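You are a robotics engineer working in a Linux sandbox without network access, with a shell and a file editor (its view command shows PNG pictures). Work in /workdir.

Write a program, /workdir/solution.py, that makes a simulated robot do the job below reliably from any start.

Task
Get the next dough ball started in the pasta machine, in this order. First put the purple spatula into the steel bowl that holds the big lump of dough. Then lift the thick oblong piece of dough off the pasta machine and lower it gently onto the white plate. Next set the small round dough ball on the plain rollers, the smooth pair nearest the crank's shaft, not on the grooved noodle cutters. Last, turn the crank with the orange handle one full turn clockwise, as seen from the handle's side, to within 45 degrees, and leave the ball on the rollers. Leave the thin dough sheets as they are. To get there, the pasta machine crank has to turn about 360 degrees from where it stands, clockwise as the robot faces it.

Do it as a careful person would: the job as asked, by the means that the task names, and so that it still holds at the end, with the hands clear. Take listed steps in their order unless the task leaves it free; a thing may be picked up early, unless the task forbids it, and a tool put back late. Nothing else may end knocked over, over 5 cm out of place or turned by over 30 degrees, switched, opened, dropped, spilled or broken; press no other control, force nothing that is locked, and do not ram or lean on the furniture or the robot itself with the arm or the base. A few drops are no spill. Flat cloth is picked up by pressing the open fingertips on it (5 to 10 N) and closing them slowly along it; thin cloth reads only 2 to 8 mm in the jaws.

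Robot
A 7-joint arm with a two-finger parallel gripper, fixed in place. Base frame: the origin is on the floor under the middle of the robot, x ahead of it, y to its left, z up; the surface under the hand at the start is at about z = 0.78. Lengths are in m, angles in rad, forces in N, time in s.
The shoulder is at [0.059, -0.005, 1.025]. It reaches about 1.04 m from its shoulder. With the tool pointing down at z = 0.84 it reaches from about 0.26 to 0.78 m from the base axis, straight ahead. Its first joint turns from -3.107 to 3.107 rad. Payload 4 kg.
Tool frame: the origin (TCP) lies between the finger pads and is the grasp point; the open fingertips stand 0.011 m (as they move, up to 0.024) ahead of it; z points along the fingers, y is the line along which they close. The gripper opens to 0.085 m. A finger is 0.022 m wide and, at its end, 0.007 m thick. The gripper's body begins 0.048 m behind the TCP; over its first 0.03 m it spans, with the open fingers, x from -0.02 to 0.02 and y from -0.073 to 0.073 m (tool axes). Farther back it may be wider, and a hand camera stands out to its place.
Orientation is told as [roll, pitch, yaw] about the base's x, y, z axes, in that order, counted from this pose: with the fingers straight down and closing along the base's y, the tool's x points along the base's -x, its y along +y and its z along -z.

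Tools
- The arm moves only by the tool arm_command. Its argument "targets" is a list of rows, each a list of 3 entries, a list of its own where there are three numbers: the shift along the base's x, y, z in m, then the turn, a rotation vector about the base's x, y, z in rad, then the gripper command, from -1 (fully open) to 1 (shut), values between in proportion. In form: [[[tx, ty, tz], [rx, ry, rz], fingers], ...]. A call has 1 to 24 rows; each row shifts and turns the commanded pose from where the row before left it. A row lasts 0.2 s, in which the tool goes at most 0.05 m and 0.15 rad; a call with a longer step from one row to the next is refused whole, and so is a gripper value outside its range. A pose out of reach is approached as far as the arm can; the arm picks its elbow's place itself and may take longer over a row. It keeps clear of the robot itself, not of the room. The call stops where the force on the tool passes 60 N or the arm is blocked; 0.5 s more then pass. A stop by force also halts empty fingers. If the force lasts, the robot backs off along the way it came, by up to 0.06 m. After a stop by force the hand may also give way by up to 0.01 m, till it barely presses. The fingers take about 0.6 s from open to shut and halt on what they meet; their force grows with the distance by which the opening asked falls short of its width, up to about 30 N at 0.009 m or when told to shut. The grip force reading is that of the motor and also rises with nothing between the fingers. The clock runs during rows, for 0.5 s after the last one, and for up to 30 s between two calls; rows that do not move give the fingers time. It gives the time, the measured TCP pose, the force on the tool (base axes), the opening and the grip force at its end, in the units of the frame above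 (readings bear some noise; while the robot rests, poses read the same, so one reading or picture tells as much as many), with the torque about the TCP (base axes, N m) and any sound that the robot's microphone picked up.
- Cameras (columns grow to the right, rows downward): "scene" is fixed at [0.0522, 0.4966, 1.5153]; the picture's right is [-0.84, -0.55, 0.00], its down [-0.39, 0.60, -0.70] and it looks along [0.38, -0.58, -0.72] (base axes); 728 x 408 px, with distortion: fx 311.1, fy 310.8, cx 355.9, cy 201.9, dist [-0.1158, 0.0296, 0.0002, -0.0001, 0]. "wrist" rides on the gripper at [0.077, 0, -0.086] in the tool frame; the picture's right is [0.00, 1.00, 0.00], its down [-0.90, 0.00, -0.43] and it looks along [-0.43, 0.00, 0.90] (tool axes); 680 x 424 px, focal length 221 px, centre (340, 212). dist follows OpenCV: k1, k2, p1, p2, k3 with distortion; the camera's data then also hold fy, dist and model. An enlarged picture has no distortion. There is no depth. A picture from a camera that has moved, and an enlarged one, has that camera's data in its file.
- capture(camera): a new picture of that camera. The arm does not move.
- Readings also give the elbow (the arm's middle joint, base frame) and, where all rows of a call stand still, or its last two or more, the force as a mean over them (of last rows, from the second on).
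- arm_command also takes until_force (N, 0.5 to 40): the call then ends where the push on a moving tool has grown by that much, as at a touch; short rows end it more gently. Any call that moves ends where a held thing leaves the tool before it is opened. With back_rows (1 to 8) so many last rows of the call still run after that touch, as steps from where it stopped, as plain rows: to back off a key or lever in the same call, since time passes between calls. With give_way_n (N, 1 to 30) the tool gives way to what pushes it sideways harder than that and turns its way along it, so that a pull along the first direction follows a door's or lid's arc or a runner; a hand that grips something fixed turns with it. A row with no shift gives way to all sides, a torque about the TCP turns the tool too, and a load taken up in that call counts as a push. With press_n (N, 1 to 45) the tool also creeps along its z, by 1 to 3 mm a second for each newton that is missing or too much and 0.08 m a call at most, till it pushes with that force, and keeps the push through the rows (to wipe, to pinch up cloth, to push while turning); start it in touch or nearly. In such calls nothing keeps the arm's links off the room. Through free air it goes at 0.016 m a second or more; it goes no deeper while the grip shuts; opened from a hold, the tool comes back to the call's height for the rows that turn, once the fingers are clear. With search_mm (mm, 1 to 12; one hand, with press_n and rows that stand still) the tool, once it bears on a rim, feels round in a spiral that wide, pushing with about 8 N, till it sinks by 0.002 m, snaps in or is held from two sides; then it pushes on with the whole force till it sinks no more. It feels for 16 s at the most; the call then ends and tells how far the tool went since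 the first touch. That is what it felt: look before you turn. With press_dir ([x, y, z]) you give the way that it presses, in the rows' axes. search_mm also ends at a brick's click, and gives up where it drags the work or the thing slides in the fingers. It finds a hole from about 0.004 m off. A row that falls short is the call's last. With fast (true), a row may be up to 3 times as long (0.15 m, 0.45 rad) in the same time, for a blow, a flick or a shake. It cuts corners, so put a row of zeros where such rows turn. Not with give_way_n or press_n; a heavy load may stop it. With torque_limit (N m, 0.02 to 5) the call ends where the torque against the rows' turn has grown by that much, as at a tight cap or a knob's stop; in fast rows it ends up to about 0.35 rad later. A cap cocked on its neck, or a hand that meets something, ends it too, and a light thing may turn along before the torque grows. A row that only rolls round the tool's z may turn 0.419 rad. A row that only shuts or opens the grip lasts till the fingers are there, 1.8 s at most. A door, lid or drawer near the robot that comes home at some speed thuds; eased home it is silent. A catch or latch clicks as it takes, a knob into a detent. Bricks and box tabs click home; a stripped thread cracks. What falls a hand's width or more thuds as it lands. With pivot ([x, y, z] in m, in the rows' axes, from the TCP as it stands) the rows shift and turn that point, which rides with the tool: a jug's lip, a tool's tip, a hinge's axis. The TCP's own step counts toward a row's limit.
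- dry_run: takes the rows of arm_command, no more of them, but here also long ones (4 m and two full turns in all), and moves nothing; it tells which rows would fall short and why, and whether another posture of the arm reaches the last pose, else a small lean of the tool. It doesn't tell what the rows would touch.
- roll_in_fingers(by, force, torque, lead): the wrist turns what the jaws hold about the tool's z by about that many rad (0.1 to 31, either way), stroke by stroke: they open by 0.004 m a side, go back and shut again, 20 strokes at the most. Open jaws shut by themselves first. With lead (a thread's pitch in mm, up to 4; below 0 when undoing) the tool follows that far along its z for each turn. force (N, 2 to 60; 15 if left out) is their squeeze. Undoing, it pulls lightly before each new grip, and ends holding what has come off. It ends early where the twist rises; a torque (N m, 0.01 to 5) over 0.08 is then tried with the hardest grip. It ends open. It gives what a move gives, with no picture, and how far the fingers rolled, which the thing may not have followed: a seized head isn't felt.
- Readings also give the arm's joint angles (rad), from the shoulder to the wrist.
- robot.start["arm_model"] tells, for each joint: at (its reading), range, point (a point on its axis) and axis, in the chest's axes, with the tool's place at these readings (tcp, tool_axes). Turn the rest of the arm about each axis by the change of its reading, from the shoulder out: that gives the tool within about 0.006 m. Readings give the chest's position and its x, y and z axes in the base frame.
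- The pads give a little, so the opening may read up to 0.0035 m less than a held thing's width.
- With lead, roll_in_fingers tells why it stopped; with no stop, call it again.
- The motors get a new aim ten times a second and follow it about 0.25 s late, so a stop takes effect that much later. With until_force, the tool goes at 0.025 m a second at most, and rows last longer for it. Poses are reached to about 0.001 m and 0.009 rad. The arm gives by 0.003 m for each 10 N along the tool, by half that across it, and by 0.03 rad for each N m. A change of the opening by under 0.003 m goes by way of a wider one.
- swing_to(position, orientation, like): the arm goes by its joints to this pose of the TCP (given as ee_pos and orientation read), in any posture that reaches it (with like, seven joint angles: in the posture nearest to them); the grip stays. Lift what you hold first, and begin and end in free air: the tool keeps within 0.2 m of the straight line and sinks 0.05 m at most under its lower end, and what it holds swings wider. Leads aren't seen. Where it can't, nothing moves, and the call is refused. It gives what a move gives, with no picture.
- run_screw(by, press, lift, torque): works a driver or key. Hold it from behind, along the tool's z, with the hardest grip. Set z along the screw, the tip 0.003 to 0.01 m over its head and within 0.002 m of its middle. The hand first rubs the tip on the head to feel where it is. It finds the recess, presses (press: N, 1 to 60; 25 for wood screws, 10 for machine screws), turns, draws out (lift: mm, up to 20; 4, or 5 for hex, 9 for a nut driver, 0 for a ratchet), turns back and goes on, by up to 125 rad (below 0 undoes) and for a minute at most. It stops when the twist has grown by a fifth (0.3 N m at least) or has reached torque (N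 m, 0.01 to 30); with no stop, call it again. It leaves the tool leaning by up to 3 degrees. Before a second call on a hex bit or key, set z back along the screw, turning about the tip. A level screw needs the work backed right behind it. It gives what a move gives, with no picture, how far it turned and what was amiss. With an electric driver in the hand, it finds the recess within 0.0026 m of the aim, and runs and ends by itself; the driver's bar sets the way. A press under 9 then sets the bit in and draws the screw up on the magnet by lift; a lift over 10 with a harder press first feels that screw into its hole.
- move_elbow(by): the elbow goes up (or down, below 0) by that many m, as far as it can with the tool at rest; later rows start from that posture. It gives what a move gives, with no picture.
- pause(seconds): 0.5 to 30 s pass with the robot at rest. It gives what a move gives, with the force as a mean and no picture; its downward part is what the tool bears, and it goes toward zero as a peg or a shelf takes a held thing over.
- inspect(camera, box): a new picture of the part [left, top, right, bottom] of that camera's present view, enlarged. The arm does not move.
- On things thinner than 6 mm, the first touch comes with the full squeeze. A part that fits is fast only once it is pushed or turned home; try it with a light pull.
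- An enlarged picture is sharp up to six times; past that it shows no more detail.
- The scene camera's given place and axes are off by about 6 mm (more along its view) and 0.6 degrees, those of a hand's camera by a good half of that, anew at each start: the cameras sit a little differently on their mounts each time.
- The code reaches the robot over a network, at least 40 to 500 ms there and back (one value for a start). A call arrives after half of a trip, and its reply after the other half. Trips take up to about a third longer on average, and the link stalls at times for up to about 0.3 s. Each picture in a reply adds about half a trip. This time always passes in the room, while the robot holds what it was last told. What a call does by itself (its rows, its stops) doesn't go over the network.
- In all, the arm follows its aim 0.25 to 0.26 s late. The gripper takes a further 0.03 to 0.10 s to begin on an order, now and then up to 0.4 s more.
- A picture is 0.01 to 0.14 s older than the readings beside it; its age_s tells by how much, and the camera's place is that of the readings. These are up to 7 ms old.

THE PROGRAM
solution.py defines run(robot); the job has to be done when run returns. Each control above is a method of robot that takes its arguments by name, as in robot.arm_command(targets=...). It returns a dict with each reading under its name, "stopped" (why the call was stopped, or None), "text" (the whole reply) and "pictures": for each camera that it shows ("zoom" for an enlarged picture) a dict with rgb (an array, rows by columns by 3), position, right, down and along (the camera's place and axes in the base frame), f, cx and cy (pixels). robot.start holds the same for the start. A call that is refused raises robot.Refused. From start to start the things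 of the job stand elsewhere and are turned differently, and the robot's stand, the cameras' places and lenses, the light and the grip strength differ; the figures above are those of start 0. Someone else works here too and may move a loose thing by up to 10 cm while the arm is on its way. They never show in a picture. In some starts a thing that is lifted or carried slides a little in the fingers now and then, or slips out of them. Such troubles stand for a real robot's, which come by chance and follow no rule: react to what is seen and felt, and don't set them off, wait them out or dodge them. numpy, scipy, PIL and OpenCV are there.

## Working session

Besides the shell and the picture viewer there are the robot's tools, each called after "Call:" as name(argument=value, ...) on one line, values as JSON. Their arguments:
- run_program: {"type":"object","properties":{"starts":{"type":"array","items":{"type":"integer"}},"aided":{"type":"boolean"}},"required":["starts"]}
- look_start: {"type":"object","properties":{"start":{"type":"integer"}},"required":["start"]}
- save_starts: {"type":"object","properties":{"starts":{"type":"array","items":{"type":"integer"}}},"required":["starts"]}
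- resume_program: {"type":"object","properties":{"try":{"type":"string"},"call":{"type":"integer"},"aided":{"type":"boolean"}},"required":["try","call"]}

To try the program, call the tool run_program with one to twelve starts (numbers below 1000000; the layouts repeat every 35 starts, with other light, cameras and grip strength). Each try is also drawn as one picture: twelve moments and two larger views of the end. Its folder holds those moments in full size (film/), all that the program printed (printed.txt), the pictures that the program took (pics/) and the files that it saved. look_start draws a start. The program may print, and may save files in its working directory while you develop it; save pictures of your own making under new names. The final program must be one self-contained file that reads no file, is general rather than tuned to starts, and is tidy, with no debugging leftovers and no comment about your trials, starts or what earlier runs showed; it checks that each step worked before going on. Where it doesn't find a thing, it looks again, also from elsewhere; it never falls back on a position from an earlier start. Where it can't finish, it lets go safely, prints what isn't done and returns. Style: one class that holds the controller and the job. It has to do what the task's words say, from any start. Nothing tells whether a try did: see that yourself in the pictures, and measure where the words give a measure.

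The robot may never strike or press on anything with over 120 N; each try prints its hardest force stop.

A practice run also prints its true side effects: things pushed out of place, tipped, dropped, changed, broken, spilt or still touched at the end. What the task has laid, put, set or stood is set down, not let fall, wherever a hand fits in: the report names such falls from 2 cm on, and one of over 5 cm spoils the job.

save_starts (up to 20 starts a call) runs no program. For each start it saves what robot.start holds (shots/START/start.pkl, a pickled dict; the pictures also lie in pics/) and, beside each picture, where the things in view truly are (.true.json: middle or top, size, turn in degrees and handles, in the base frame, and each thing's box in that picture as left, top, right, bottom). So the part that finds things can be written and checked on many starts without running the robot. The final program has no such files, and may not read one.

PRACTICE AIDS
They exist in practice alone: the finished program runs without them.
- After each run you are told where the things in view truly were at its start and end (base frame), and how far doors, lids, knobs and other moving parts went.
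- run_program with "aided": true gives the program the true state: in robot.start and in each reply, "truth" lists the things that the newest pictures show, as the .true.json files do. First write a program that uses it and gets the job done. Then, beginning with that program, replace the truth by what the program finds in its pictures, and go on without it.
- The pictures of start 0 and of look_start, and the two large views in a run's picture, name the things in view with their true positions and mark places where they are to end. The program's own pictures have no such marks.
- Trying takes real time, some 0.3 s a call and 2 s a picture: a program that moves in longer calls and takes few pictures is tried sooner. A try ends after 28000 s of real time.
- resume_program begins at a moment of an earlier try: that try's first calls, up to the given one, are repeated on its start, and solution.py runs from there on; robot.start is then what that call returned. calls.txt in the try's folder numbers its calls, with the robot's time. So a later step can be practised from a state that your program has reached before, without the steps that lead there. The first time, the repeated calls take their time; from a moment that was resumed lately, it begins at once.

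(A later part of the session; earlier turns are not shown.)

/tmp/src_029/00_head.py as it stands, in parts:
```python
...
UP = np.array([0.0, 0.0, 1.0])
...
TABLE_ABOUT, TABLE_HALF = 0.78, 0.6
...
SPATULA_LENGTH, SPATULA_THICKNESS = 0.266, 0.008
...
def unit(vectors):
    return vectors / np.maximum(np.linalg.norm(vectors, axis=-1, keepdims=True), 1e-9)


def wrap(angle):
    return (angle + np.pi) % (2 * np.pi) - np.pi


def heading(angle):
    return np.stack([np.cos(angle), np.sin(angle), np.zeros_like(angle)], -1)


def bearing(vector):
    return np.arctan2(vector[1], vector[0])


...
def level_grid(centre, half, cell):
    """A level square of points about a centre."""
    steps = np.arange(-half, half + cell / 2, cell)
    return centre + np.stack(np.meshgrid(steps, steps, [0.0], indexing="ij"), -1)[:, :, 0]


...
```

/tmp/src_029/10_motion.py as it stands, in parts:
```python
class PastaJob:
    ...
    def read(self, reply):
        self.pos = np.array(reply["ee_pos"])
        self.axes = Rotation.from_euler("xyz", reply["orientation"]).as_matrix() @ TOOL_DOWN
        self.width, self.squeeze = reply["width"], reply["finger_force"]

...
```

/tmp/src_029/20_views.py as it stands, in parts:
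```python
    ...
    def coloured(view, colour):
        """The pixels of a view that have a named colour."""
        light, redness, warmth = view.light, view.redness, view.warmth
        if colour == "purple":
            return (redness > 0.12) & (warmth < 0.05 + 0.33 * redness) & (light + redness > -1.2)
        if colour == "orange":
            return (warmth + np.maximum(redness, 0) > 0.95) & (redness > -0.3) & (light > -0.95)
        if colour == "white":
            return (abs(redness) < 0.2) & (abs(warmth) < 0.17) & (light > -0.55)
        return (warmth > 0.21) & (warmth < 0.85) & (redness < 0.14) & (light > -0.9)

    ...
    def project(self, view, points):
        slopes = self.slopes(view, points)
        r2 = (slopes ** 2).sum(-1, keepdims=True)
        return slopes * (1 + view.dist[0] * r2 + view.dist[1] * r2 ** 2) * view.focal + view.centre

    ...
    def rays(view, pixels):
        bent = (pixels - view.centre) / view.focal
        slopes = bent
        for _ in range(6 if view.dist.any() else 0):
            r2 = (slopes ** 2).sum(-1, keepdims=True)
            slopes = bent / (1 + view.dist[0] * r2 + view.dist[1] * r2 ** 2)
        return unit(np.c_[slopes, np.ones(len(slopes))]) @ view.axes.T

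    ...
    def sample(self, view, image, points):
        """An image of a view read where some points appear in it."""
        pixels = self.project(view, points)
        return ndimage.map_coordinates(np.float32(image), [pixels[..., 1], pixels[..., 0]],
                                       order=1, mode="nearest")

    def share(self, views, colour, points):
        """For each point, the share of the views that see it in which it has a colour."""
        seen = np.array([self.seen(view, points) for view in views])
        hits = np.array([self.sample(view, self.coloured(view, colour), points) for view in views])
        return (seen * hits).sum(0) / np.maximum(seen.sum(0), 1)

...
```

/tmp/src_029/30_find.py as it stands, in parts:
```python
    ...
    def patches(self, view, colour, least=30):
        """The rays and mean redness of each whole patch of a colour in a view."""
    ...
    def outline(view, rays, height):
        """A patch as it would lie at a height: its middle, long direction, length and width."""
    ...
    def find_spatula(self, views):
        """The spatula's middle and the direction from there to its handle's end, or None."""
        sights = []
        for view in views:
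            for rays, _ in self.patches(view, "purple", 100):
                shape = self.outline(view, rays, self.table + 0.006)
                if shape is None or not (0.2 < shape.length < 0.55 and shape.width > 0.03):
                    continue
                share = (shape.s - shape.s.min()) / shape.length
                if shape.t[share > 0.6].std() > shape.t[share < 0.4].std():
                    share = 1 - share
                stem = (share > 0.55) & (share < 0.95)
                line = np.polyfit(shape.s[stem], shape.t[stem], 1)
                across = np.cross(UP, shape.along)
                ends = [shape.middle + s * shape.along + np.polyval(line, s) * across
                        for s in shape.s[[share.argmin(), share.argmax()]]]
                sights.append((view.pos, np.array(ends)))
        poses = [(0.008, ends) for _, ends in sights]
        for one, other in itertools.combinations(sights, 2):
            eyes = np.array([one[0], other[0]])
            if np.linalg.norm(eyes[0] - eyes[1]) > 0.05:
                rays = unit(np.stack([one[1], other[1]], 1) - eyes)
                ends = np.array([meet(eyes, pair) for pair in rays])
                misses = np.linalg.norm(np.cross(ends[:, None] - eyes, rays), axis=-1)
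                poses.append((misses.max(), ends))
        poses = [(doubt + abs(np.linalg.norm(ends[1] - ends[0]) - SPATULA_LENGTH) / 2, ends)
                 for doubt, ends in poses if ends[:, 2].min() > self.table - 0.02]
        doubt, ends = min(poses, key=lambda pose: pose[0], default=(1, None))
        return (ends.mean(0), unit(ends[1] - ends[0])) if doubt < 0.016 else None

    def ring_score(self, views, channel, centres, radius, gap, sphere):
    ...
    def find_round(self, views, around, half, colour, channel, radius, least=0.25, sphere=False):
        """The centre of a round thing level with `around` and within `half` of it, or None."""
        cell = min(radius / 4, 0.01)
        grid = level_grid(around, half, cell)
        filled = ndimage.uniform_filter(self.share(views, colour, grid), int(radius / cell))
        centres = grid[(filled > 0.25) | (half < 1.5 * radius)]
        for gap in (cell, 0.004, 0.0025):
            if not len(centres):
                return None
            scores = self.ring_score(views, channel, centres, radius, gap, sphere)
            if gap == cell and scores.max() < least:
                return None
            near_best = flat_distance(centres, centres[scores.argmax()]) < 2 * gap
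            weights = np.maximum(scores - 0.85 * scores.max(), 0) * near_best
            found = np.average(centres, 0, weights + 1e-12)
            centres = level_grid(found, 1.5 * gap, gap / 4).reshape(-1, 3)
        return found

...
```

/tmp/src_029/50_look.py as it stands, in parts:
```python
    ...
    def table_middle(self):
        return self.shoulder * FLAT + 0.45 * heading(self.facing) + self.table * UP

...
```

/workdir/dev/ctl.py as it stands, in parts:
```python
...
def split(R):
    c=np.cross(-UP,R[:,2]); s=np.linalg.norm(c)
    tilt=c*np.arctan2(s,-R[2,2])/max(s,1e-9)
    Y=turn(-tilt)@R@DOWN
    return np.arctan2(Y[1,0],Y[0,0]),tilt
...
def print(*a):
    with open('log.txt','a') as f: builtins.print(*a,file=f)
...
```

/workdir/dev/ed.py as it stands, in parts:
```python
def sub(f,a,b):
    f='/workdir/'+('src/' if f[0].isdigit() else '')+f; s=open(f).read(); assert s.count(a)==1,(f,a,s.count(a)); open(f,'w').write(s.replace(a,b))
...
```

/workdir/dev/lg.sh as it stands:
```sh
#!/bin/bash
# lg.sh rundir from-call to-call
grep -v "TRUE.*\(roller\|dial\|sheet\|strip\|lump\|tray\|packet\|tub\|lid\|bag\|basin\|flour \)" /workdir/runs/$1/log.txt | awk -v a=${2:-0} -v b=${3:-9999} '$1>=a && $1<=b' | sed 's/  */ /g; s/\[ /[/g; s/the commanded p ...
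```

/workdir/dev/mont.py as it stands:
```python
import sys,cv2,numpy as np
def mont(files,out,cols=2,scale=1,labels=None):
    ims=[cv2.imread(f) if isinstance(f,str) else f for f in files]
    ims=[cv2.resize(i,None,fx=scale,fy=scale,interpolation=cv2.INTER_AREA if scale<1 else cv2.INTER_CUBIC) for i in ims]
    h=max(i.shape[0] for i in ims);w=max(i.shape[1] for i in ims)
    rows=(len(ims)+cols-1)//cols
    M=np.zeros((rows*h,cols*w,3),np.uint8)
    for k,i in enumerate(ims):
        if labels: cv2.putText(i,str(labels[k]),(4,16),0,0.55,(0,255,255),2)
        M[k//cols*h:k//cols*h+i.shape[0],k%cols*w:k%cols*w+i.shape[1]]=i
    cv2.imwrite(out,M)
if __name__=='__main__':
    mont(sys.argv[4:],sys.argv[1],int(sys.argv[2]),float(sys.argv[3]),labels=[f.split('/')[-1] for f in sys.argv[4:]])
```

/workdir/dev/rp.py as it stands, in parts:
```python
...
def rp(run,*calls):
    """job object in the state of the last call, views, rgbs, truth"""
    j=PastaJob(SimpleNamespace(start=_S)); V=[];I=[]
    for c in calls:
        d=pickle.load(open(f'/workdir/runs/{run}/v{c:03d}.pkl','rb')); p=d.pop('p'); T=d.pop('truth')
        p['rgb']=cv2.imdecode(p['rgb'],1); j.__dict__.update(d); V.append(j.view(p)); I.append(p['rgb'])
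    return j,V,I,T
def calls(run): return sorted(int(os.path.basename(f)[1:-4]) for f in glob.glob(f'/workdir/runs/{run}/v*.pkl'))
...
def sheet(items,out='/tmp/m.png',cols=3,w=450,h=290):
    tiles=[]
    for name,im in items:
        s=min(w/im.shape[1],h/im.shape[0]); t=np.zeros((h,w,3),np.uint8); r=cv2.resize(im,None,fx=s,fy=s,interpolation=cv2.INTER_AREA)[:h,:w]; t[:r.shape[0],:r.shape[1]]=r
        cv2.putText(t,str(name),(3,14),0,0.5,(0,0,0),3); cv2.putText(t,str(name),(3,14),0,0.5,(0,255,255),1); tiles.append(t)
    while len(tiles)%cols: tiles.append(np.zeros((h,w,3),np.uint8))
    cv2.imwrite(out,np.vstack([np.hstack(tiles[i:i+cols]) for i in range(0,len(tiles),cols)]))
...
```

Call:
run_program(starts=[22,15,4,24], aided=true)

```text
start 22: the program ran to its end; ended at 418 s after 249 calls; force stops 0; side effects: spatula was dropped, not set down; purple spatula was let fall 14 cm into its place; picture: runs/037_start22/film.png
truly, at the start (base frame, m): purple spatula middle [0.602, -0.027, 0.784], turned -4.0 degrees; floury dough bowl middle [0.608, 0.158, 0.827], turned -90.0 degrees; flattened dough piece middle [0.532, -0.447, 0.901]; side plate middle [0.318, -0.168, 0.79], turned 168.0 degrees; dough ball middle [0.864, 0.007, 0.795]; pasta machine rollers top [0.566, -0.434, 0.893], turned -93.0 degrees; pasta machine crank middle [0.503, -0.395, 0.871], turned to -0.0 degrees (shut 0.0, open 360.0); dough lump middle [0.616, 0.174, 0.827]
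truly, at the end (base frame, m): purple spatula middle [0.538, -0.021, 0.784], turned 9.0 degrees; floury dough bowl middle [0.609, 0.159, 0.827], turned -90.0 degrees; flattened dough piece middle [0.532, -0.447, 0.901]; side plate middle [0.318, -0.168, 0.79], turned 168.0 degrees; dough ball middle [0.864, 0.007, 0.795]; pasta machine rollers top [0.566, -0.434, 0.893], turned -93.0 degrees; pasta machine crank middle [0.503, -0.395, 0.871], turned to -0.0 degrees (shut 0.0, open 360.0); dough lump middle [0.616, 0.174, 0.827]; dough sheet middle [0.676, -0.185, 0.782]; dough sheet middle [0.74, -0.186, 0.782]
truly, parts that move: pasta machine crank turns from 0 (shut) to 360 (open) degrees: -0 at the start, -0 to -0 on the way, -0 at the end; plain roller turns from 0 (shut) to 360 (open) degrees: -0 at the start, -0 to -0 on the way, -0 at the end; thickness dial turns from 0 (shut) to 270 (open) degrees: 45 at the start, 45 to 45 on the way, 45 at the end; left wide noodle roller turns from 0 (shut) to 360 (open) degrees: 0 at the start, 0 to 0 on the way, 0 at the end; right wide noodle roller turns from 0 (shut) to 360 (open) degrees: 0 at the start, 0 to 0 on the way, 0 at the end; left fine noodle roller turns from 0 (shut) to 360 (open) degrees: 0 at the start, 0 to 0 on the way, 0 at the end; right fine noodle roller turns from 0 (shut) to 360 (open) degrees: 0 at the start, 0 to 0 on the way, 0 at the end
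Starting over: the fingers are empty.
Starting over: the spatula is nowhere to be seen.
Starting over: the spatula is nowhere to be seen.
Starting over: the spatula is nowhere to be seen.
Starting over: the spatula is nowhere to be seen.
Not done: put the spatula into the bowl; lay the oblong piece on the plate; set the ball on the plain rollers; turn the crank; leave the ball on the rollers.

start 15: the program ran to its end; ended at 128 s after 83 calls; force stops 0; side effects: none; picture: runs/037_start15/film.png
truly, at the start (base frame, m): purple spatula middle [0.42, -0.119, 0.784], turned -19.0 degrees; floury dough bowl middle [0.653, 0.148, 0.827], turned 82.0 degrees; flattened dough piece middle [0.532, -0.447, 0.901]; side plate middle [0.355, 0.118, 0.79], turned -173.0 degrees; dough ball middle [0.864, 0.007, 0.795]; pasta machine rollers top [0.566, -0.434, 0.893], turned -93.0 degrees; pasta machine crank middle [0.503, -0.395, 0.871], turned to -0.0 degrees (shut 0.0, open 360.0); dough lump middle [0.644, 0.133, 0.827]
truly, at the end (base frame, m): purple spatula middle [0.703, 0.179, 0.869], turned -13.0 degrees; floury dough bowl middle [0.653, 0.148, 0.827], turned 82.0 degrees; flattened dough piece middle [0.532, -0.447, 0.901]; side plate middle [0.355, 0.118, 0.79], turned -173.0 degrees; dough ball middle [0.864, 0.007, 0.795]; pasta machine rollers top [0.566, -0.434, 0.893], turned -93.0 degrees; pasta machine crank middle [0.503, -0.395, 0.871], turned to -0.0 degrees (shut 0.0, open 360.0); dough sheet middle [0.676, -0.185, 0.782]; dough lump middle [0.644, 0.133, 0.827]; dough sheet middle [0.74, -0.186, 0.782]; plain roller middle [0.566, -0.448, 0.88], turned to -0.0 degrees (shut 0.0, open 360.0); dough sheet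 middle [0.804, -0.176, 0.782]
truly, parts that move: pasta machine crank turns from 0 (shut) to 360 (open) degrees: -0 at the start, -0 to -0 on the way, -0 at the end; plain roller turns from 0 (shut) to 360 (open) degrees: -0 at the start, -0 to -0 on the way, -0 at the end; thickness dial turns from 0 (shut) to 270 (open) degrees: 45 at the start, 45 to 45 on the way, 45 at the end; right wide noodle roller turns from 0 (shut) to 360 (open) degrees: 0 at the start, 0 to 0 on the way, 0 at the end; left fine noodle roller turns from 0 (shut) to 360 (open) degrees: 0 at the start, 0 to 0 on the way, 0 at the end; right fine noodle roller turns from 0 (shut) to 360 (open) degrees: 0 at the start, 0 to 0 on the way, 0 at the end; left wide noodle roller turns from 0 (shut) to 360 (open) degrees: 0 at the start, 0 to 0 on the way, 0 at the end
Starting over: the spatula has been moved.
The job is done.

start 4: the program ran to its end; ended at 112 s after 58 calls; force stops 0; side effects: none; picture: runs/037_start4/film.png
truly, at the start (base frame, m): purple spatula middle [0.603, -0.146, 0.784], turned -113.0 degrees; floury dough bowl middle [0.758, 0.166, 0.827], turned -176.0 degrees; flattened dough piece middle [0.582, -0.447, 0.901]; side plate middle [0.337, -0.077, 0.79], turned -6.0 degrees; dough ball middle [0.914, 0.007, 0.795]; pasta machine rollers top [0.616, -0.434, 0.893], turned -93.0 degrees; pasta machine crank middle [0.553, -0.395, 0.871], turned to -0.0 degrees (shut 0.0, open 360.0)
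truly, at the end (base frame, m): purple spatula middle [0.724, 0.207, 0.868], turned 79.0 degrees; floury dough bowl middle [0.758, 0.166, 0.827], turned -176.0 degrees; flattened dough piece middle [0.582, -0.447, 0.901]; side plate middle [0.337, -0.077, 0.79], turned -6.0 degrees; dough ball middle [0.914, 0.007, 0.795]; pasta machine rollers top [0.616, -0.434, 0.893], turned -93.0 degrees; pasta machine crank middle [0.553, -0.395, 0.871], turned to -0.0 degrees (shut 0.0, open 360.0); dough lump middle [0.774, 0.16, 0.827]; dough sheet middle [0.726, -0.185, 0.782]; dough sheet middle [0.79, -0.186, 0.782]
truly, parts that move: pasta machine crank turns from 0 (shut) to 360 (open) degrees: -0 at the start, -0 to -0 on the way, -0 at the end; plain roller turns from 0 (shut) to 360 (open) degrees: -0 at the start, -0 to -0 on the way, -0 at the end; thickness dial turns from 0 (shut) to 270 (open) degrees: 45 at the start, 45 to 45 on the way, 45 at the end; right wide noodle roller turns from 0 (shut) to 360 (open) degrees: 0 at the start, 0 to 0 on the way, 0 at the end; right fine noodle roller turns from 0 (shut) to 360 (open) degrees: 0 at the start, 0 to 0 on the way, 0 at the end; left wide noodle roller turns from 0 (shut) to 360 (open) degrees: 0 at the start, 0 to 0 on the way, 0 at the end; left fine noodle roller turns from 0 (shut) to 360 (open) degrees: 0 at the start, 0 to 0 on the way, 0 at the end
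The job is done.

start 24: the program ran to its end; ended at 128 s after 62 calls; force stops 0; side effects: none; picture: runs/037_start24/film.png
truly, at the start (base frame, m): purple spatula middle [0.576, 0.376, 0.786], turned -28.0 degrees; floury dough bowl middle [0.353, 0.578, 0.827], turned -45.0 degrees; flattened dough piece middle [0.727, 0.096, 0.901]; side plate middle [0.263, 0.304, 0.79], turned 58.0 degrees; dough ball middle [0.641, 0.651, 0.795]; pasta machine rollers top [0.742, 0.13, 0.893], turned -48.0 degrees; pasta machine crank middle [0.671, 0.112, 0.871], turned to -0.0 degrees (shut 0.0, open 360.0)
truly, at the end (base frame, m): purple spatula middle [0.411, 0.613, 0.869], turned 78.0 degrees; floury dough bowl middle [0.353, 0.578, 0.827], turned -45.0 degrees; flattened dough piece middle [0.727, 0.096, 0.901]; side plate middle [0.263, 0.304, 0.79], turned 58.0 degrees; dough ball middle [0.641, 0.651, 0.795]; pasta machine rollers top [0.742, 0.13, 0.893], turned -48.0 degrees; pasta machine crank middle [0.671, 0.112, 0.871], turned to -0.0 degrees (shut 0.0, open 360.0); dough lump middle [0.347, 0.594, 0.827]; dough sheet middle [0.644, 0.382, 0.782]
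truly, parts that move: pasta machine crank turns from 0 (shut) to 360 (open) degrees: -0 at the start, -0 to -0 on the way, -0 at the end; plain roller turns from 0 (shut) to 360 (open) degrees: -0 at the start, -0 to -0 on the way, -0 at the end; thickness dial turns from 0 (shut) to 270 (open) degrees: 45 at the start, 45 to 45 on the way, 45 at the end; right wide noodle roller turns from 0 (shut) to 360 (open) degrees: 0 at the start, 0 to 0 on the way, 0 at the end; right fine noodle roller turns from 0 (shut) to 360 (open) degrees: 0 at the start, 0 to 0 on the way, 0 at the end; left wide noodle roller turns from 0 (shut) to 360 (open) degrees: 0 at the start, 0 to 0 on the way, 0 at the end; left fine noodle roller turns from 0 (shut) to 360 (open) degrees: 0 at the start, 0 to 0 on the way, 0 at the end
The job is done.
```

```bash
cd /workdir && for r in 22 15 4 24; do echo "== $r"; sed -n '/= take/,/> spatula_in_bowl/p' runs/037_start$r/log.txt | grep "TRUE pur\|TRUE flo\|CALL\|roomiest\|! " | sed 's/  */ /g; s/\[ /[/g; s/TRUE purple spatula//' | cut -c1-80 | tr '\n' ';'; echo; done
```

```text
== 22
 42 88.4  [0.601, -0.027, 0.787] -4.0 0 ; 43 92.4  [0.522, -0.026, 0.788] -4.0 0 ; 44 93.9 CALL arm_command 2 [0.6129 -0.0319 0.8042] F [0.1, 0.2, 0.3] w 0.0202 o; 44 93.9  [0.521, -0.027, 0.784] -4.0 0 ; 55 108.1 = roomiest ([0.5274 -0.0269 0.8026] <(3, 3)>) [-0.06 0. ]; 60 121.9 CALL arm_command 3 [0.5277 -0.0271 0.8031] F [0.5, -0.3, 0.3] w 0.0359; 64 127.5  [0.521, -0.027, 0.824] -4.0 0 ; 65 129.5 CALL arm_command [0.5279 -0.0264 0.9696] F [0.1, 1.0, -0.4] w 0.0001 ; 65 129.5  [0.538, -0.021, 0.784] 9.0 0 ; 65 129.5 ! move_spatula Mishap('the fingers are empty') ;
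== 15
 68 106.1  [0.472, -0.112, 0.824] -19.0 0 ; 69 107.8  [0.471, -0.112, 0.949] -19.0 0 ; 70 110.3  [0.579, 0.021, 0.914] -12.0 1 ; 71 112.3  [0.704, 0.177, 0.914] -12.0 1 ; 73 114.0  [0.704, 0.177, 0.901] -12.0 6 ; 74 117.1 CALL arm_command 2.5 [0.71 0.1765 0.893 ] F [0.8, 0.9, 0.4] w 0.0197 o; 74 117.1  [0.704, 0.177, 0.872] -12.0 6 ; 76 119.4  [0.703, 0.179, 0.869] -12.0 28 ;
== 4
 42 80.0  [0.602, -0.146, 0.823] -113.0 0 ; 43 81.7  [0.603, -0.147, 0.949] -113.0 0 ; 44 87.1  [0.656, -0.002, 0.924] 98.0 6 ; 45 88.4  [0.661, 0.018, 0.921] 79.0 7 ; 46 90.5  [0.725, 0.207, 0.922] 79.0 7 ; 48 92.4  [0.726, 0.207, 0.911] 79.0 16 ; 49 95.8 CALL arm_command 2.5 [0.7252 0.2075 0.899 ] F [-0.1, 0.4, 1.3] w 0.0196; 49 95.8  [0.726, 0.206, 0.877] 79.0 16 ; 51 97.6  [0.724, 0.207, 0.868] 79.0 37 ;
== 24
 43 81.1  [0.576, 0.376, 0.826] -28.0 1 ; 44 86.8  [0.577, 0.375, 0.834] -28.0 1 ; 45 92.4  [0.576, 0.375, 0.845] -28.0 1 ; 46 98.1  [0.574, 0.375, 0.854] -28.0 1 ; 47 103.8  [0.577, 0.376, 0.864] -28.0 1 ; 48 105.1  [0.578, 0.373, 0.948] -28.0 1 ; 49 109.4  [0.525, 0.447, 0.914] 79.0 7 ; 50 111.5  [0.41, 0.611, 0.915] 79.0 7 ; 52 113.3  [0.409, 0.611, 0.902] 78.0 12 ; 53 116.7 CALL arm_command 2.5 [0.41 0.615 0.8921] F [0.9, -0.3, 0.1] w 0.0197 o; 53 116.7  [0.41, 0.612, 0.87] 79.0 12 ;
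```

```bash
cd /workdir && dev/lg.sh 037_start22 65 135 | grep -v "TRUE" | head -60; cat dev/rp.py; ls runs/037_start22/v*.pkl | tr '\n' ' ' | sed 's/runs.037_start22.//g'
```

```text
 65 129.5 CALL arm_command [0.5279 -0.0264 0.9696] F [0.1, 1.0, -0.4] w 0.0001 
 65 129.5 HOLD 0.0001 16.3
 65 129.5 ! move_spatula Mishap('the fingers are empty') 
 65 129.5 > recover
 67 132.9 = release None (([0.5284, -0.0268, 1.0097]), 0.0299, 0.0, [0.218, 0.424, 0.419, 1.466, -0.173, 1.288, 0.159])
 68 134.6 > spatula_in_bowl
 72 139.3 = find_spatula None 
 72 139.3 = find_bowl [0.6089 0.1579 0.8728] 0.71
 72 139.3 = spatula_in_bowl False 
 72 139.3 > move_spatula
 72 139.3 > locate_bowl
 78 146.5 = find_bowl [0.6089 0.1578 0.8728] 0.64
 78 146.5 = find_bowl [0.6091 0.1586 0.8728] 0.63
 78 146.5 = locate_bowl (view view view) 
 78 146.5 > grasp_spatula
 78 146.5 > locate_spatula
 82 150.7 = find_spatula None 
 82 150.7 > search
 92 166.6 = find_spatula None 
102 184.1 = find_spatula None 
112 202.6 = find_spatula None 
112 202.6 ! search Mishap('the spatula is nowhere to be seen') 
112 202.6 ! locate_spatula Mishap('the spatula is nowhere to be seen') 
112 202.6 ! grasp_spatula Mishap('the spatula is nowhere to be seen') 
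112 202.6 ! move_spatula Mishap('the spatula is nowhere to be seen') 
112 202.6 > recover
114 206.2 = release None (([0.3928, -0.0359, 1.1605]), 0.0853, 0.0, [0.309, 0.08, 0.475, 1.417, -0.037, 1.7, -0.136])
115 207.5 > spatula_in_bowl
119 211.6 = find_spatula None 
119 211.6 = find_bowl [0.6089 0.158 0.8728] 0.7
119 211.6 = spatula_in_bowl False 
119 211.6 > move_spatula
119 211.6 > locate_bowl
125 217.3 = find_bowl [0.609 0.1579 0.8728] 0.64
125 217.3 = find_bowl [0.6087 0.1586 0.8728] 0.63
125 217.3 = locate_bowl (view view view) 
125 217.3 > grasp_spatula
125 217.3 > locate_spatula
125 217.3 > search
135 233.2 = find_spatula None 
import sys,glob,pickle,time,os; sys.path.insert(0,'/workdir/dev')
from mont import mont
from types import SimpleNamespace
exec(''.join(open(f).read() for f in sorted(glob.glob('/workdir/src/*.py'))))
np.set_printoptions(suppress=True,precision=4,linewidth=170)
_S=pickle.load(open('/workdir/shots/0/start.pkl','rb'))
def rp(run,*calls):
    """job object in the state of the last call, views, rgbs, truth"""
    j=PastaJob(SimpleNamespace(start=_S)); V=[];I=[]
    for c in calls:
        d=pickle.load(open(f'/workdir/runs/{run}/v{c:03d}.pkl','rb')); p=d.pop('p'); T=d.pop('truth')
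        p['rgb']=cv2.imdecode(p['rgb'],1); j.__dict__.update(d); V.append(j.view(p)); I.append(p['rgb'])
    return j,V,I,T
def calls(run): return sorted(int(os.path.basename(f)[1:-4]) for f in glob.glob(f'/workdir/runs/{run}/v*.pkl'))
def paint(j,v,rgb):
    im=(rgb[...,::-1]*0.6).astype(np.uint8)
    for c,col in (('purple',(255,0,255)),('orange',(0,100,255)),('white',(255,255,255)),('dough',(0,255,255))):
        m=j.coloured(v,c); im[m]=im[m]*0.4+np.array(col)*0.6
    return im
def sheet(items,out='/tmp/m.png',cols=3,w=450,h=290):
    tiles=[]
    for name,im in items:
        s=min(w/im.shape[1],h/im.shape[0]); t=np.zeros((h,w,3),np.uint8); r=cv2.resize(im,None,fx=s,fy=s,interpolation=cv2.INTER_AREA)[:h,:w]; t[:r.shape[0],:r.shape[1]]=r
        cv2.putText(t,str(name),(3,14),0,0.5,(0,0,0),3); cv2.putText(t,str(name),(3,14),0,0.5,(0,255,255),1); tiles.append(t)
    while len(tiles)%cols: tiles.append(np.zeros((h,w,3),np.uint8))
    cv2.imwrite(out,np.vstack([np.hstack(tiles[i:i+cols]) for i in range(0,len(tiles),cols)]))
if __name__=='__main__':
    run=sys.argv[1]; cs=[int(c) for c in sys.argv[2:]]
    if len(cs)==2 and cs[1]<0: cs=[c for c in calls(run) if cs[0]<=c<=-cs[1]]
    j,V,I,T=rp(run,*cs); sheet([(c,i[...,::-1]) for c,i in zip(cs,I)],cols=min(3,len(cs)))
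v002.pkl v004.pkl v006.pkl v008.pkl v010.pkl v012.pkl v014.pkl v016.pkl v018.pkl v020.pkl v022.pkl v024.pkl v026.pkl v028.pkl v030.pkl v032.pkl v036.pkl v049.pkl v051.pkl v053.pkl v055.pkl v058.pkl v070.pkl v072.pkl v074.pkl v076.pkl v078.pkl v080.pkl v082.pkl v084.pkl v086.pkl v088.pkl v090.pkl v092.pkl v094.pkl v096.pkl v098.pkl v100.pkl v102.pkl v104.pkl v106.pkl v108.pkl v110.pkl v112.pkl v117.pkl v119.pkl v121.pkl v123.pkl v125.pkl v127.pkl v129.pkl v131.pkl v133.pkl v135.pkl v137.pkl v139.pkl v141.pkl v143.pkl v145.pkl v147.pkl v149.pkl v151.pkl v153.pkl v155.pkl v160.pkl v162.pkl v164.pkl v166.pkl v168.pkl v170.pkl v172.pkl v174.pkl v176.pkl v178.pkl v180.pkl v182.pkl v184.pkl v186.pkl v188.pkl v190.pkl v192.pkl v194.pkl v196.pkl v198.pkl v203.pkl v205.pkl v207.pkl v209.pkl v211.pkl v213.pkl v215.pkl v217.pkl v219.pkl v221.pkl v223.pkl v225.pkl v227.pkl v229.pkl v231.pkl v233.pkl v235.pkl v237.pkl v239.pkl v241.pkl v246.pkl v248.pkl 
```

```bash
cd /workdir && python - <<'E'
import sys; sys.path.insert(0,'dev')
from rp import *
cs=[70,80,82,84,86,88,90,92,30]
j,V,I,T=rp('037_start22',*cs)
items=[]
for c,v,i in zip(cs,V,I):
    im=i[...,::-1].copy(); m=j.coloured(v,'purple'); e=m^ndimage.binary_erosion(m); im[e]=(0,255,255)
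    items.append((c,im))
    print(c,[(len(r),None if s is None else (round(s.length,3),round(s.width,3))) for r,_ in j.patches(v,'purple',100) for s in [j.outline(v,r,j.table+.006)]])
sheet(items,cols=3,w=500,h=330)
E
```

```text
70 [(2463, (np.float64(0.212), np.float64(0.063)))]
80 [(5362, (np.float64(0.214), np.float64(0.061)))]
82 [(5300, (np.float64(0.215), np.float64(0.061)))]
84 [(1946, (np.float64(0.21), np.float64(0.062)))]
86 [(2784, (np.float64(0.214), np.float64(0.062)))]
88 [(2496, (np.float64(0.21), np.float64(0.062)))]
90 []
92 []
30 [(6473, (np.float64(0.264), np.float64(0.06)))]
```

View /tmp/m.png

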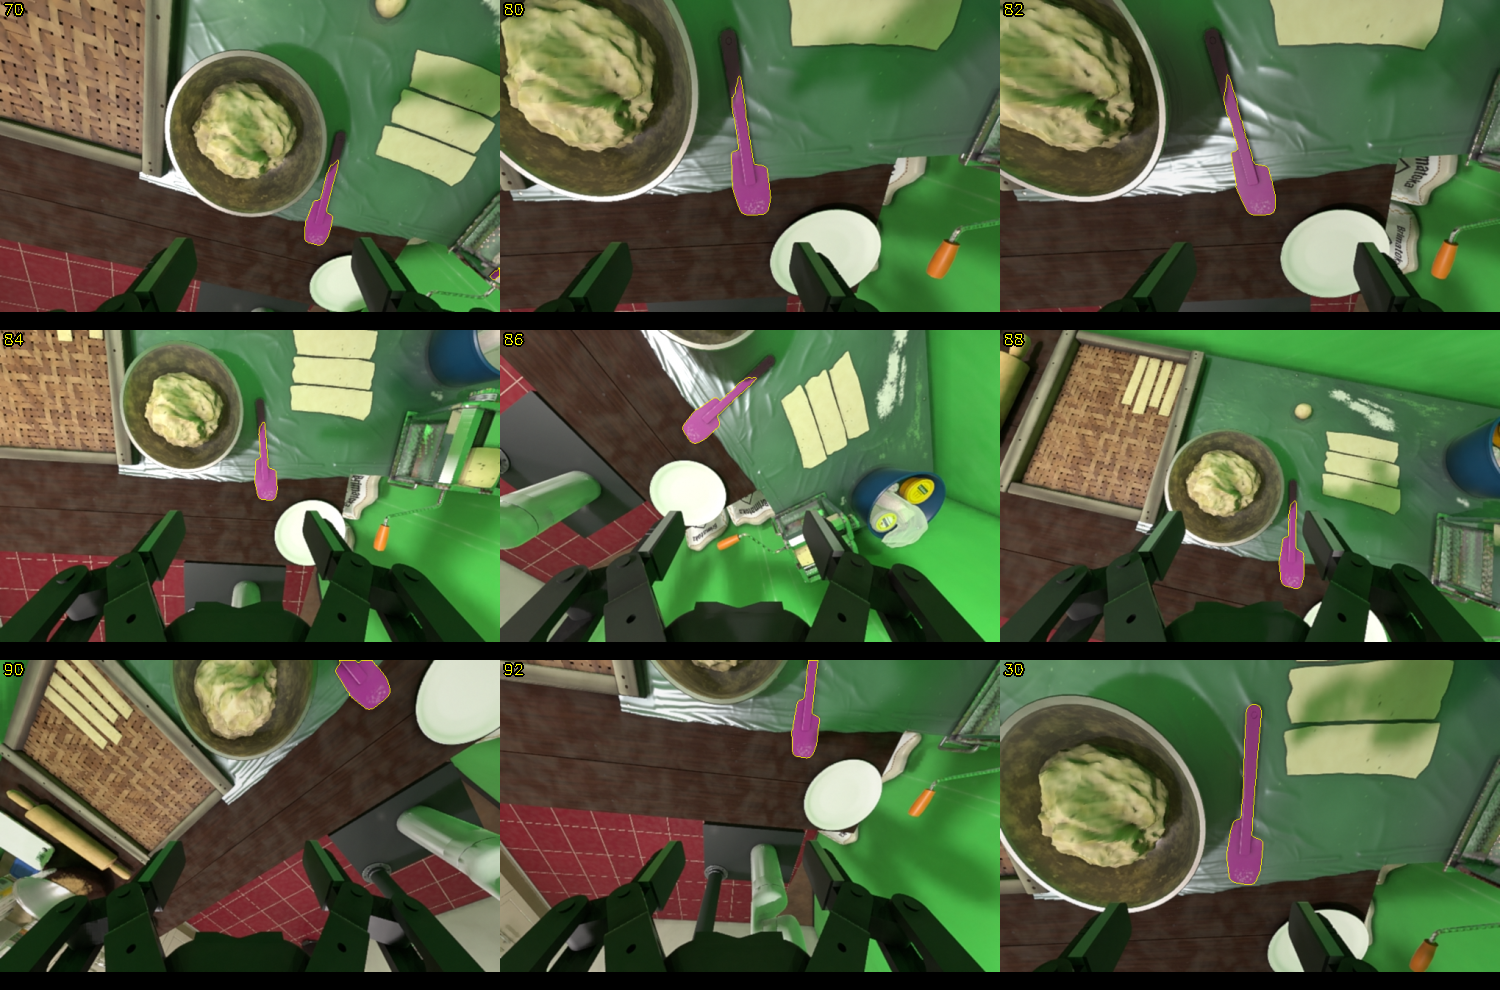

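```bash
cd /workdir && cat > dev/t14.py <<'E'
import sys; sys.path.insert(0,'dev')
from rp import *
def spine(T):
    t=T['purple spatula']; a=np.radians(t['yaw']); return np.array(t['centre']), heading(a)
j,V,I,T=rp('037_start22',80,84,86)
c,a=spine(T)
for v,im in zip(V,I):
    print('view', j.cast)
    for s in np.arange(-0.125,0.14,0.02):
        out=[]
        for t in (0,0.018,-0.018):
            p=(c+s*a+t*np.cross(UP,a)+0.004*UP)[None]
            px=j.project(v,p)[0].round().astype(int)
            out.append('%s l%.2f r%.2f w%.2f'%(im[px[1],px[0]],*[j.sample(v,ch,p)[0] for ch in (v.light,v.redness,v.warmth)]))
        if s>0: print('%.3f'%s,' | '.join(out))
E
python dev/t14.py; cat dev/t12.py | head -40; ls shots | tr '\n' ' '
```

```text
view 0.0
0.015 [154  65 131] l-1.25 r0.79 w0.15 | [ 95 109  97] l-0.78 r-0.13 w-0.03 | [110 128 115] l-0.63 r-0.15 w-0.05
0.035 [153  64 131] l-1.26 r0.80 w0.15 | [56 78 55] l-1.03 r-0.26 w0.01 | [ 95 117 100] l-0.70 r-0.19 w-0.05
0.055 [156  85 134] l-1.03 r0.58 w0.14 | [43 68 40] l-1.21 r-0.40 w0.05 | [ 84 108  86] l-0.78 r-0.23 w-0.03
0.075 [58 41 45] l-1.66 r0.30 w0.21 | [34 64 30] l-1.27 r-0.56 w0.09 | [ 83 108  88] l-0.78 r-0.24 w-0.05
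0.095 [48 37 36] l-1.72 r0.21 w0.23 | [32 68 30] l-1.20 r-0.64 w0.06 | [106 127 113] l-0.67 r-0.17 w-0.05
0.115 [47 38 37] l-1.72 r0.18 w0.21 | [31 74 31] l-1.13 r-0.74 w0.00 | [65 96 68] l-0.89 r-0.36 w-0.04
0.135 [28 67 27] l-1.19 r-0.73 w0.04 | [36 87 36] l-1.00 r-0.78 w-0.01 | [ 63 105  65] l-0.81 r-0.45 w-0.04
view 0.0
0.015 [183  77 157] l-1.10 r0.80 w0.15 | [108 132 113] l-0.60 r-0.18 w-0.04 | [132 157 138] l-0.45 r-0.17 w-0.05
0.035 [179  74 153] l-1.12 r0.81 w0.15 | [61 93 61] l-0.88 r-0.34 w0.00 | [115 143 122] l-0.52 r-0.20 w-0.05
0.055 [158  69 135] l-1.21 r0.77 w0.15 | [50 87 46] l-0.98 r-0.50 w0.06 | [ 89 125  94] l-0.63 r-0.30 w-0.05
0.075 [73 48 58] l-1.50 r0.39 w0.21 | [45 90 42] l-0.97 r-0.62 w0.07 | [ 96 132 101] l-0.61 r-0.30 w-0.04
0.095 [60 46 46] l-1.54 r0.22 w0.24 | [42 93 40] l-0.92 r-0.70 w0.04 | [115 148 122] l-0.53 r-0.25 w-0.06
0.115 [57 47 42] l-1.53 r0.17 w0.25 | [43 99 43] l-0.88 r-0.76 w-0.01 | [ 77 122  81] l-0.66 r-0.42 w-0.04
0.135 [36 92 37] l-0.92 r-0.78 w-0.01 | [ 43 109  44] l-0.77 r-0.82 w-0.02 | [ 74 128  79] l-0.62 r-0.51 w-0.06
view 0.0
0.015 [185  85 159] l-1.00 r0.73 w0.14 | [131 148 136] l-0.49 r-0.12 w-0.03 | [187 206 196] l-0.20 r-0.10 w-0.04
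0.035 [181  81 157] l-1.05 r0.75 w0.14 | [63 87 61] l-0.91 r-0.27 w0.02 | [138 161 144] l-0.42 r-0.15 w-0.04
0.055 [177  77 153] l-1.13 r0.77 w0.14 | [52 85 48] l-1.03 r-0.44 w0.07 | [100 132 104] l-0.58 r-0.26 w-0.04
0.075 [74 47 59] l-1.52 r0.40 w0.20 | [46 81 41] l-1.05 r-0.50 w0.09 | [106 138 112] l-0.55 r-0.25 w-0.05
0.095 [63 46 47] l-1.55 r0.27 w0.25 | [41 84 40] l-0.99 r-0.60 w0.04 | [116 146 123] l-0.50 r-0.22 w-0.06
0.115 [61 46 47] l-1.59 r0.26 w0.24 | [42 95 41] l-0.88 r-0.69 w0.02 | [ 72 116  76] l-0.67 r-0.39 w-0.04
0.135 [42 97 42] l-0.92 r-0.73 w0.01 | [ 48 112  49] l-0.75 r-0.76 w-0.01 | [ 64 122  67] l-0.62 r-0.52 w-0.05
import sys,re; sys.path.insert(0,'/workdir/dev')
from rp import *
def warm(j,v,cs):
    return np.max([j.ring_score([v],lambda v:v.warmth,cs,r,0.005,False) for r in (0.118,)],0)
def edge(j,v,cs,r=0.126,g=0.002):
    a=heading(np.linspace(0,2*np.pi,96,endpoint=False)); t=0
    pi,po=cs[:,None]+(r-g)*a,cs[:,None]+(r+g)*a
    seen=j.seen(v,pi)&j.seen(v,po)
    for im,k in((v.light,.15),(v.warmth,.05),(v.redness,.05)):
        t=t+abs(j.sample(v,im,pi)-j.sample(v,im,po))/k
    return (seen*t/(t+3)).sum(1)/(seen.sum(1)+10)
def inside(j,v,cs):
    a=heading(np.linspace(0,2*np.pi,64,endpoint=False))
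    pi,po=cs[:,None]+0.108*a,cs[:,None]+0.122*a
    seen=j.seen(v,pi)&j.seen(v,po)
    wi,wo=j.sample(v,v.warmth,pi),j.sample(v,v.warmth,po); ri=j.sample(v,v.redness,pi)
    seen&=~((ri>0.12)&(wi<0.25))
    d=wi-wo
    return (seen*d/(abs(d)+0.1)).sum(1)/(seen.sum(1)+10)
for d in sorted(glob.glob('runs/01[125]_*')):
    run=d[5:]; L=open(d+'/log.txt').read().split('\n')
    for i,l in enumerate(L):
        if 'CALL arm_command 2.5' in l:
            c=int(l.split()[0])+1
            if c not in calls(run): continue
            j,V,I,T=rp(run,c); v=V[0]; b=np.array(T['floury dough bowl']['centre']); b[2]=j.origin[2]-0.1+0.094
            g=level_grid(b,0.12,0.004).reshape(-1,3); r=flat_distance(g,b); o=''
            for f in (warm,edge,inside):
                s=f(j,v,g); far=(r>0.045)&(r<0.12)
                m=ndimage.maximum_filter(s.reshape(61,61),7).ravel()
                o+=' | %s near %.2f far max %.2f p80 %.2f'%(f.__name__,s[r<0.013].max(),s[far].max(),np.percentile(m[far],80))
            print(run[2:],c,o)
0 1 10 11 12 13 14 15 16 17 18 19 2 3 35 4 43 5 6 7 8 9 
```

```bash
cd /workdir && cat > dev/t15.py <<'E'
import sys; sys.path.insert(0,'dev')
from rp import *
items=[]
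for run,cs in (('037_start22',(30,32)),('037_start22',(80,82)),('037_start4',(30,32))):
    j,V,I,T=rp(run,*cs); t=T['purple spatula']; c=np.array(t['centre']); a=heading(np.radians(t['yaw']))
    s,tt=np.meshgrid(np.arange(-0.15,0.15,0.0005),np.arange(-0.05,0.05,0.0005))
    P=c+s[...,None]*a+tt[...,None]*np.cross(UP,a)
    m=j.share(V,'purple',P)
    for k in range(0,600,20):
        w=tt[m[:,k]>0.6,k]
        if len(w): print('%.3f:%.0f..%.0f'%(s[0,k],w.min()*1e3,w.max()*1e3),end=' ')
    print(m.sum()*0.0005**2)
E
python dev/t15.py
```

```text
-0.130:-20..11 -0.120:-26..23 -0.110:-29..25 -0.100:-30..26 -0.090:-30..28 -0.080:-30..29 -0.070:-30..29 -0.060:-30..28 -0.050:-28..26 -0.040:-10..25 -0.030:-10..25 -0.020:-9..21 -0.010:-8..10 0.000:-9..10 0.010:-8..10 0.020:-8..9 0.030:-8..10 0.040:-8..10 0.050:-8..10 0.060:-8..11 0.070:-7..11 0.080:-8..11 0.090:-7..12 0.100:-8..12 0.110:-8..12 0.120:-8..12 0.130:-6..10 0.008681873837232866
-0.130:-20..14 -0.120:-25..25 -0.110:-28..27 -0.100:-29..29 -0.090:-29..30 -0.080:-30..31 -0.070:-30..30 -0.060:-29..29 -0.050:-27..27 -0.040:-9..26 -0.030:-9..25 -0.020:-9..23 -0.010:-8..10 0.000:-8..9 0.010:-9..9 0.020:-8..9 0.030:-8..9 0.040:-8..10 0.050:-9..9 0.060:-9..5 0.070:-8..-0 0.080:-8..-6 0.007496518568464631
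-0.130:-20..7 -0.120:-25..23 -0.110:-28..25 -0.100:-30..27 -0.090:-30..28 -0.080:-30..29 -0.070:-30..29 -0.060:-30..28 -0.050:-27..27 -0.040:-10..26 -0.030:-10..24 -0.020:-10..22 -0.010:-9..9 0.000:-9..10 0.010:-8..9 0.020:-8..9 0.030:-9..10 0.040:-9..10 0.050:-8..10 0.060:-8..10 0.070:-9..10 0.080:-9..11 0.090:-9..11 0.100:-9..11 0.110:-8..11 0.120:-9..11 0.130:-7..9 0.00864033626330806
```

```bash
cd /workdir && python - <<'E'
import sys; sys.path.insert(0,'dev')
from ed import *
sub('20_views.py','''        if colour == "orange":
''','''        if colour == "dusky":  # purple in deep shade, and the dark wood too
            return (redness > 0.05) & (light < -1)
        if colour == "orange":
''')
sub('30_find.py','''        return (ends.mean(0), unit(ends[1] - ends[0])) if doubt < 0.016 else None
''','''        if doubt > 0.016:
            return self.find_shaded_spatula(views)
        return ends.mean(0), unit(ends[1] - ends[0])

    def find_shaded_spatula(self, views):
        """The spatula flat on the table, matched by its shape as part of it may be in the shade."""
        grid = level_grid(self.table_middle() + SPATULA_THICKNESS / 2 * UP, TABLE_HALF, 0.003)
        purple = self.share(views, "purple", grid)
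        evidence = purple + np.maximum(purple, 0.6 * self.share(views, "dusky", grid))
        stamp, best, found = level_grid(np.zeros(3), 0.135, 0.003), 0.63, None
        for along in heading(np.arange(0, 2 * np.pi, np.pi / 90)):
            s, t = stamp @ along, stamp @ np.cross(UP, along)
            shape = (abs(s) < SPATULA_LENGTH / 2) & (abs(t) < np.where(s < -0.045, 0.028, 0.009))
            match = (cv2.filter2D(evidence, -1, np.float64(shape)) - purple.sum()) / shape.sum()
            if match.max() > best:
                best, found = match.max(), (grid.reshape(-1, 3)[match.argmax()], along)
        return found
''')
E
cat > dev/t16.py <<'E'
import sys,re; sys.path.insert(0,'dev')
from rp import *
import inspect as _i
src=''.join(open(f).read() for f in sorted(glob.glob('/workdir/src/*.py')))
body=src[src.index('    def find_shaded_spatula'):]; body=body[:body.index('\n\n')]
import textwrap
exec(textwrap.dedent(body).replace('0.63, None','-9, None').replace('return found','return found,best'))
def err(f,T):
    t=T['purple spatula']; c=np.array(t['centre']); a=heading(np.radians(t['yaw']))
    (m,al),b=f
    return '%.2f(%+.0f %+.0f %+.0f)'%(b,(m-c)@a*1e3,(m-c)@np.cross(UP,a)*1e3,np.degrees(wrap(bearing(al)-bearing(a))))
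def shade(j,V,T,lo,hi):
    t=T['purple spatula']; c=np.array(t['centre']); a=heading(np.radians(t['yaw'])); out=[]
    for v in V:
        h,w=v.grey.shape; px=np.argwhere(np.ones((h,w)))[:,::-1]; r=j.rays(v,px); P=v.pos+r*(c[2]-v.pos[2])/np.minimum(r[:,2:],-1e-3)
        s=((P-c)@a).reshape(h,w); m=(s>lo)&(s<hi)&j.coloured(v,'purple')
        v=SimpleNamespace(**v.__dict__); v.light=np.where(m,-1.7,v.light).astype('f'); v.redness=np.where(m,0.2,v.redness).astype('f'); v.warmth=np.where(m,0.22,v.warmth).astype('f'); out.append(v)
    return out
for cs in ((70,72),(80,82),(84,86,88,90,92),(94,96,98,100,102)):
    j,V,I,T=rp('037_start22',*cs); t0=time.time(); print(cs,err(find_shaded_spatula(j,V),T),round(time.time()-t0,1))
for d in sorted(glob.glob('runs/036_*'))+sorted(glob.glob('runs/027_*'))[:4]:
    run=d[5:]; L=open(d+'/log.txt').read().split('\n'); C=calls(run); o=run[4:]
    n=[int(l.split()[0]) for l in L if '= locate_spatula' in l][0]; cs=[c for c in C if c<=n][-2:]
    j,V,I,T=rp(run,*cs)
    for lo,hi in ((9,9),(0.0,1),(-1,-0.04),(-0.07,0.06)): o+=' '+err(find_shaded_spatula(j,shade(j,V,T,lo,hi)),T)
    j2,V,I,_=rp(run,2,4,6,8,10); j2.mount_error=j.mount_error; j2.table=j.table; j2.cast=j.cast
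    o+=' tour '+err(find_shaded_spatula(j2,V),T)
    n=[int(l.split()[0]) for l in L if '= spatula_in_bowl' in l][-1]; cs=[c for c in C if c<=n][-2:]
    j,V,I,T=rp(run,*cs); o+=' bowl %.2f'%find_shaded_spatula(j,V)[1]
    print(o)
E
python dev/t16.py
```

```text
(70, 72) 0.69(+0 -1 -1) 5.5
(80, 82) 0.79(-3 -1 +1) 5.9
(84, 86, 88, 90, 92) 0.77(-3 -1 -1) 6.3
(94, 96, 98, 100, 102) 0.55(-3 -1 -1) 6.5
start1 0.85(+3 -0 +0) 0.77(+3 -0 +0) 0.74(+65 +1 +0) 0.76(+3 -0 +0) tour 0.80(+3 -0 +0) bowl 0.35
start15 0.86(+4 -0 +1) 0.77(+4 -0 +1) 0.70(+33 +0 +1) 0.78(+2 -1 +1) tour 0.81(+7 +1 +1) bowl 0.21
start20 0.84(-0 +0 +1) 0.76(+3 +1 +1) 0.66(+24 -0 +1) 0.75(-0 +0 +1) tour 0.74(+3 -2 +1) bowl 0.53
start22 0.82(+3 -1 +2) 0.75(+3 -1 -0) 0.65(+21 +0 +2) 0.74(-0 -1 +2) tour 0.78(+2 +8 -0) bowl 0.26
start24 0.85(+5 -0 +0) 0.75(+5 -0 +0) 0.65(+11 +0 +0) 0.75(-2 -0 +0) tour 0.66(-1 -3 +0) bowl 0.16
start4 0.78(+1 -1 +1) 0.76(+3 +0 +1) 0.59(+17 -0 +1) 0.70(+1 -1 +1) tour 0.75(+5 -2 +1) bowl 0.44
start8 0.75(+2 +1 +1) 0.66(+2 +1 +1) 0.66(-1 +2 -1) 0.67(-1 +2 +1) tour 0.81(+2 +1 -1) bowl 0.46
start9 0.74(+4 +1 +0) 0.74(+4 +1 +0) 0.59(+4 +1 -180) 0.76(+1 +1 +0) tour 0.76(-2 +2 +0) bowl 0.44
start72 0.81(+1 -0 +1) 0.73(+1 -0 +1) 0.71(+91 +1 -1) 0.73(+1 -0 +1) tour 0.76(+5 -1 +1) bowl 0.13
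start75 0.81(+4 +1 +0) 0.72(+4 +1 +0) 0.64(+29 +2 +0) 0.73(-2 +1 +0) tour 0.68(+2 +2 +0) bowl 0.23
start77 0.77(+3 +1 -1) 0.68(+3 +1 -1) 0.66(+3 +1 -1) 0.69(-1 +2 -1) tour 0.73(+3 +1 -1) bowl 0.15
start82 0.71(+5 -1 +1) 0.76(+2 +1 +1) 0.52(+2 +1 +173) 0.62(-2 -0 +1) tour 0.72(-2 -0 +1) bowl 0.10
```

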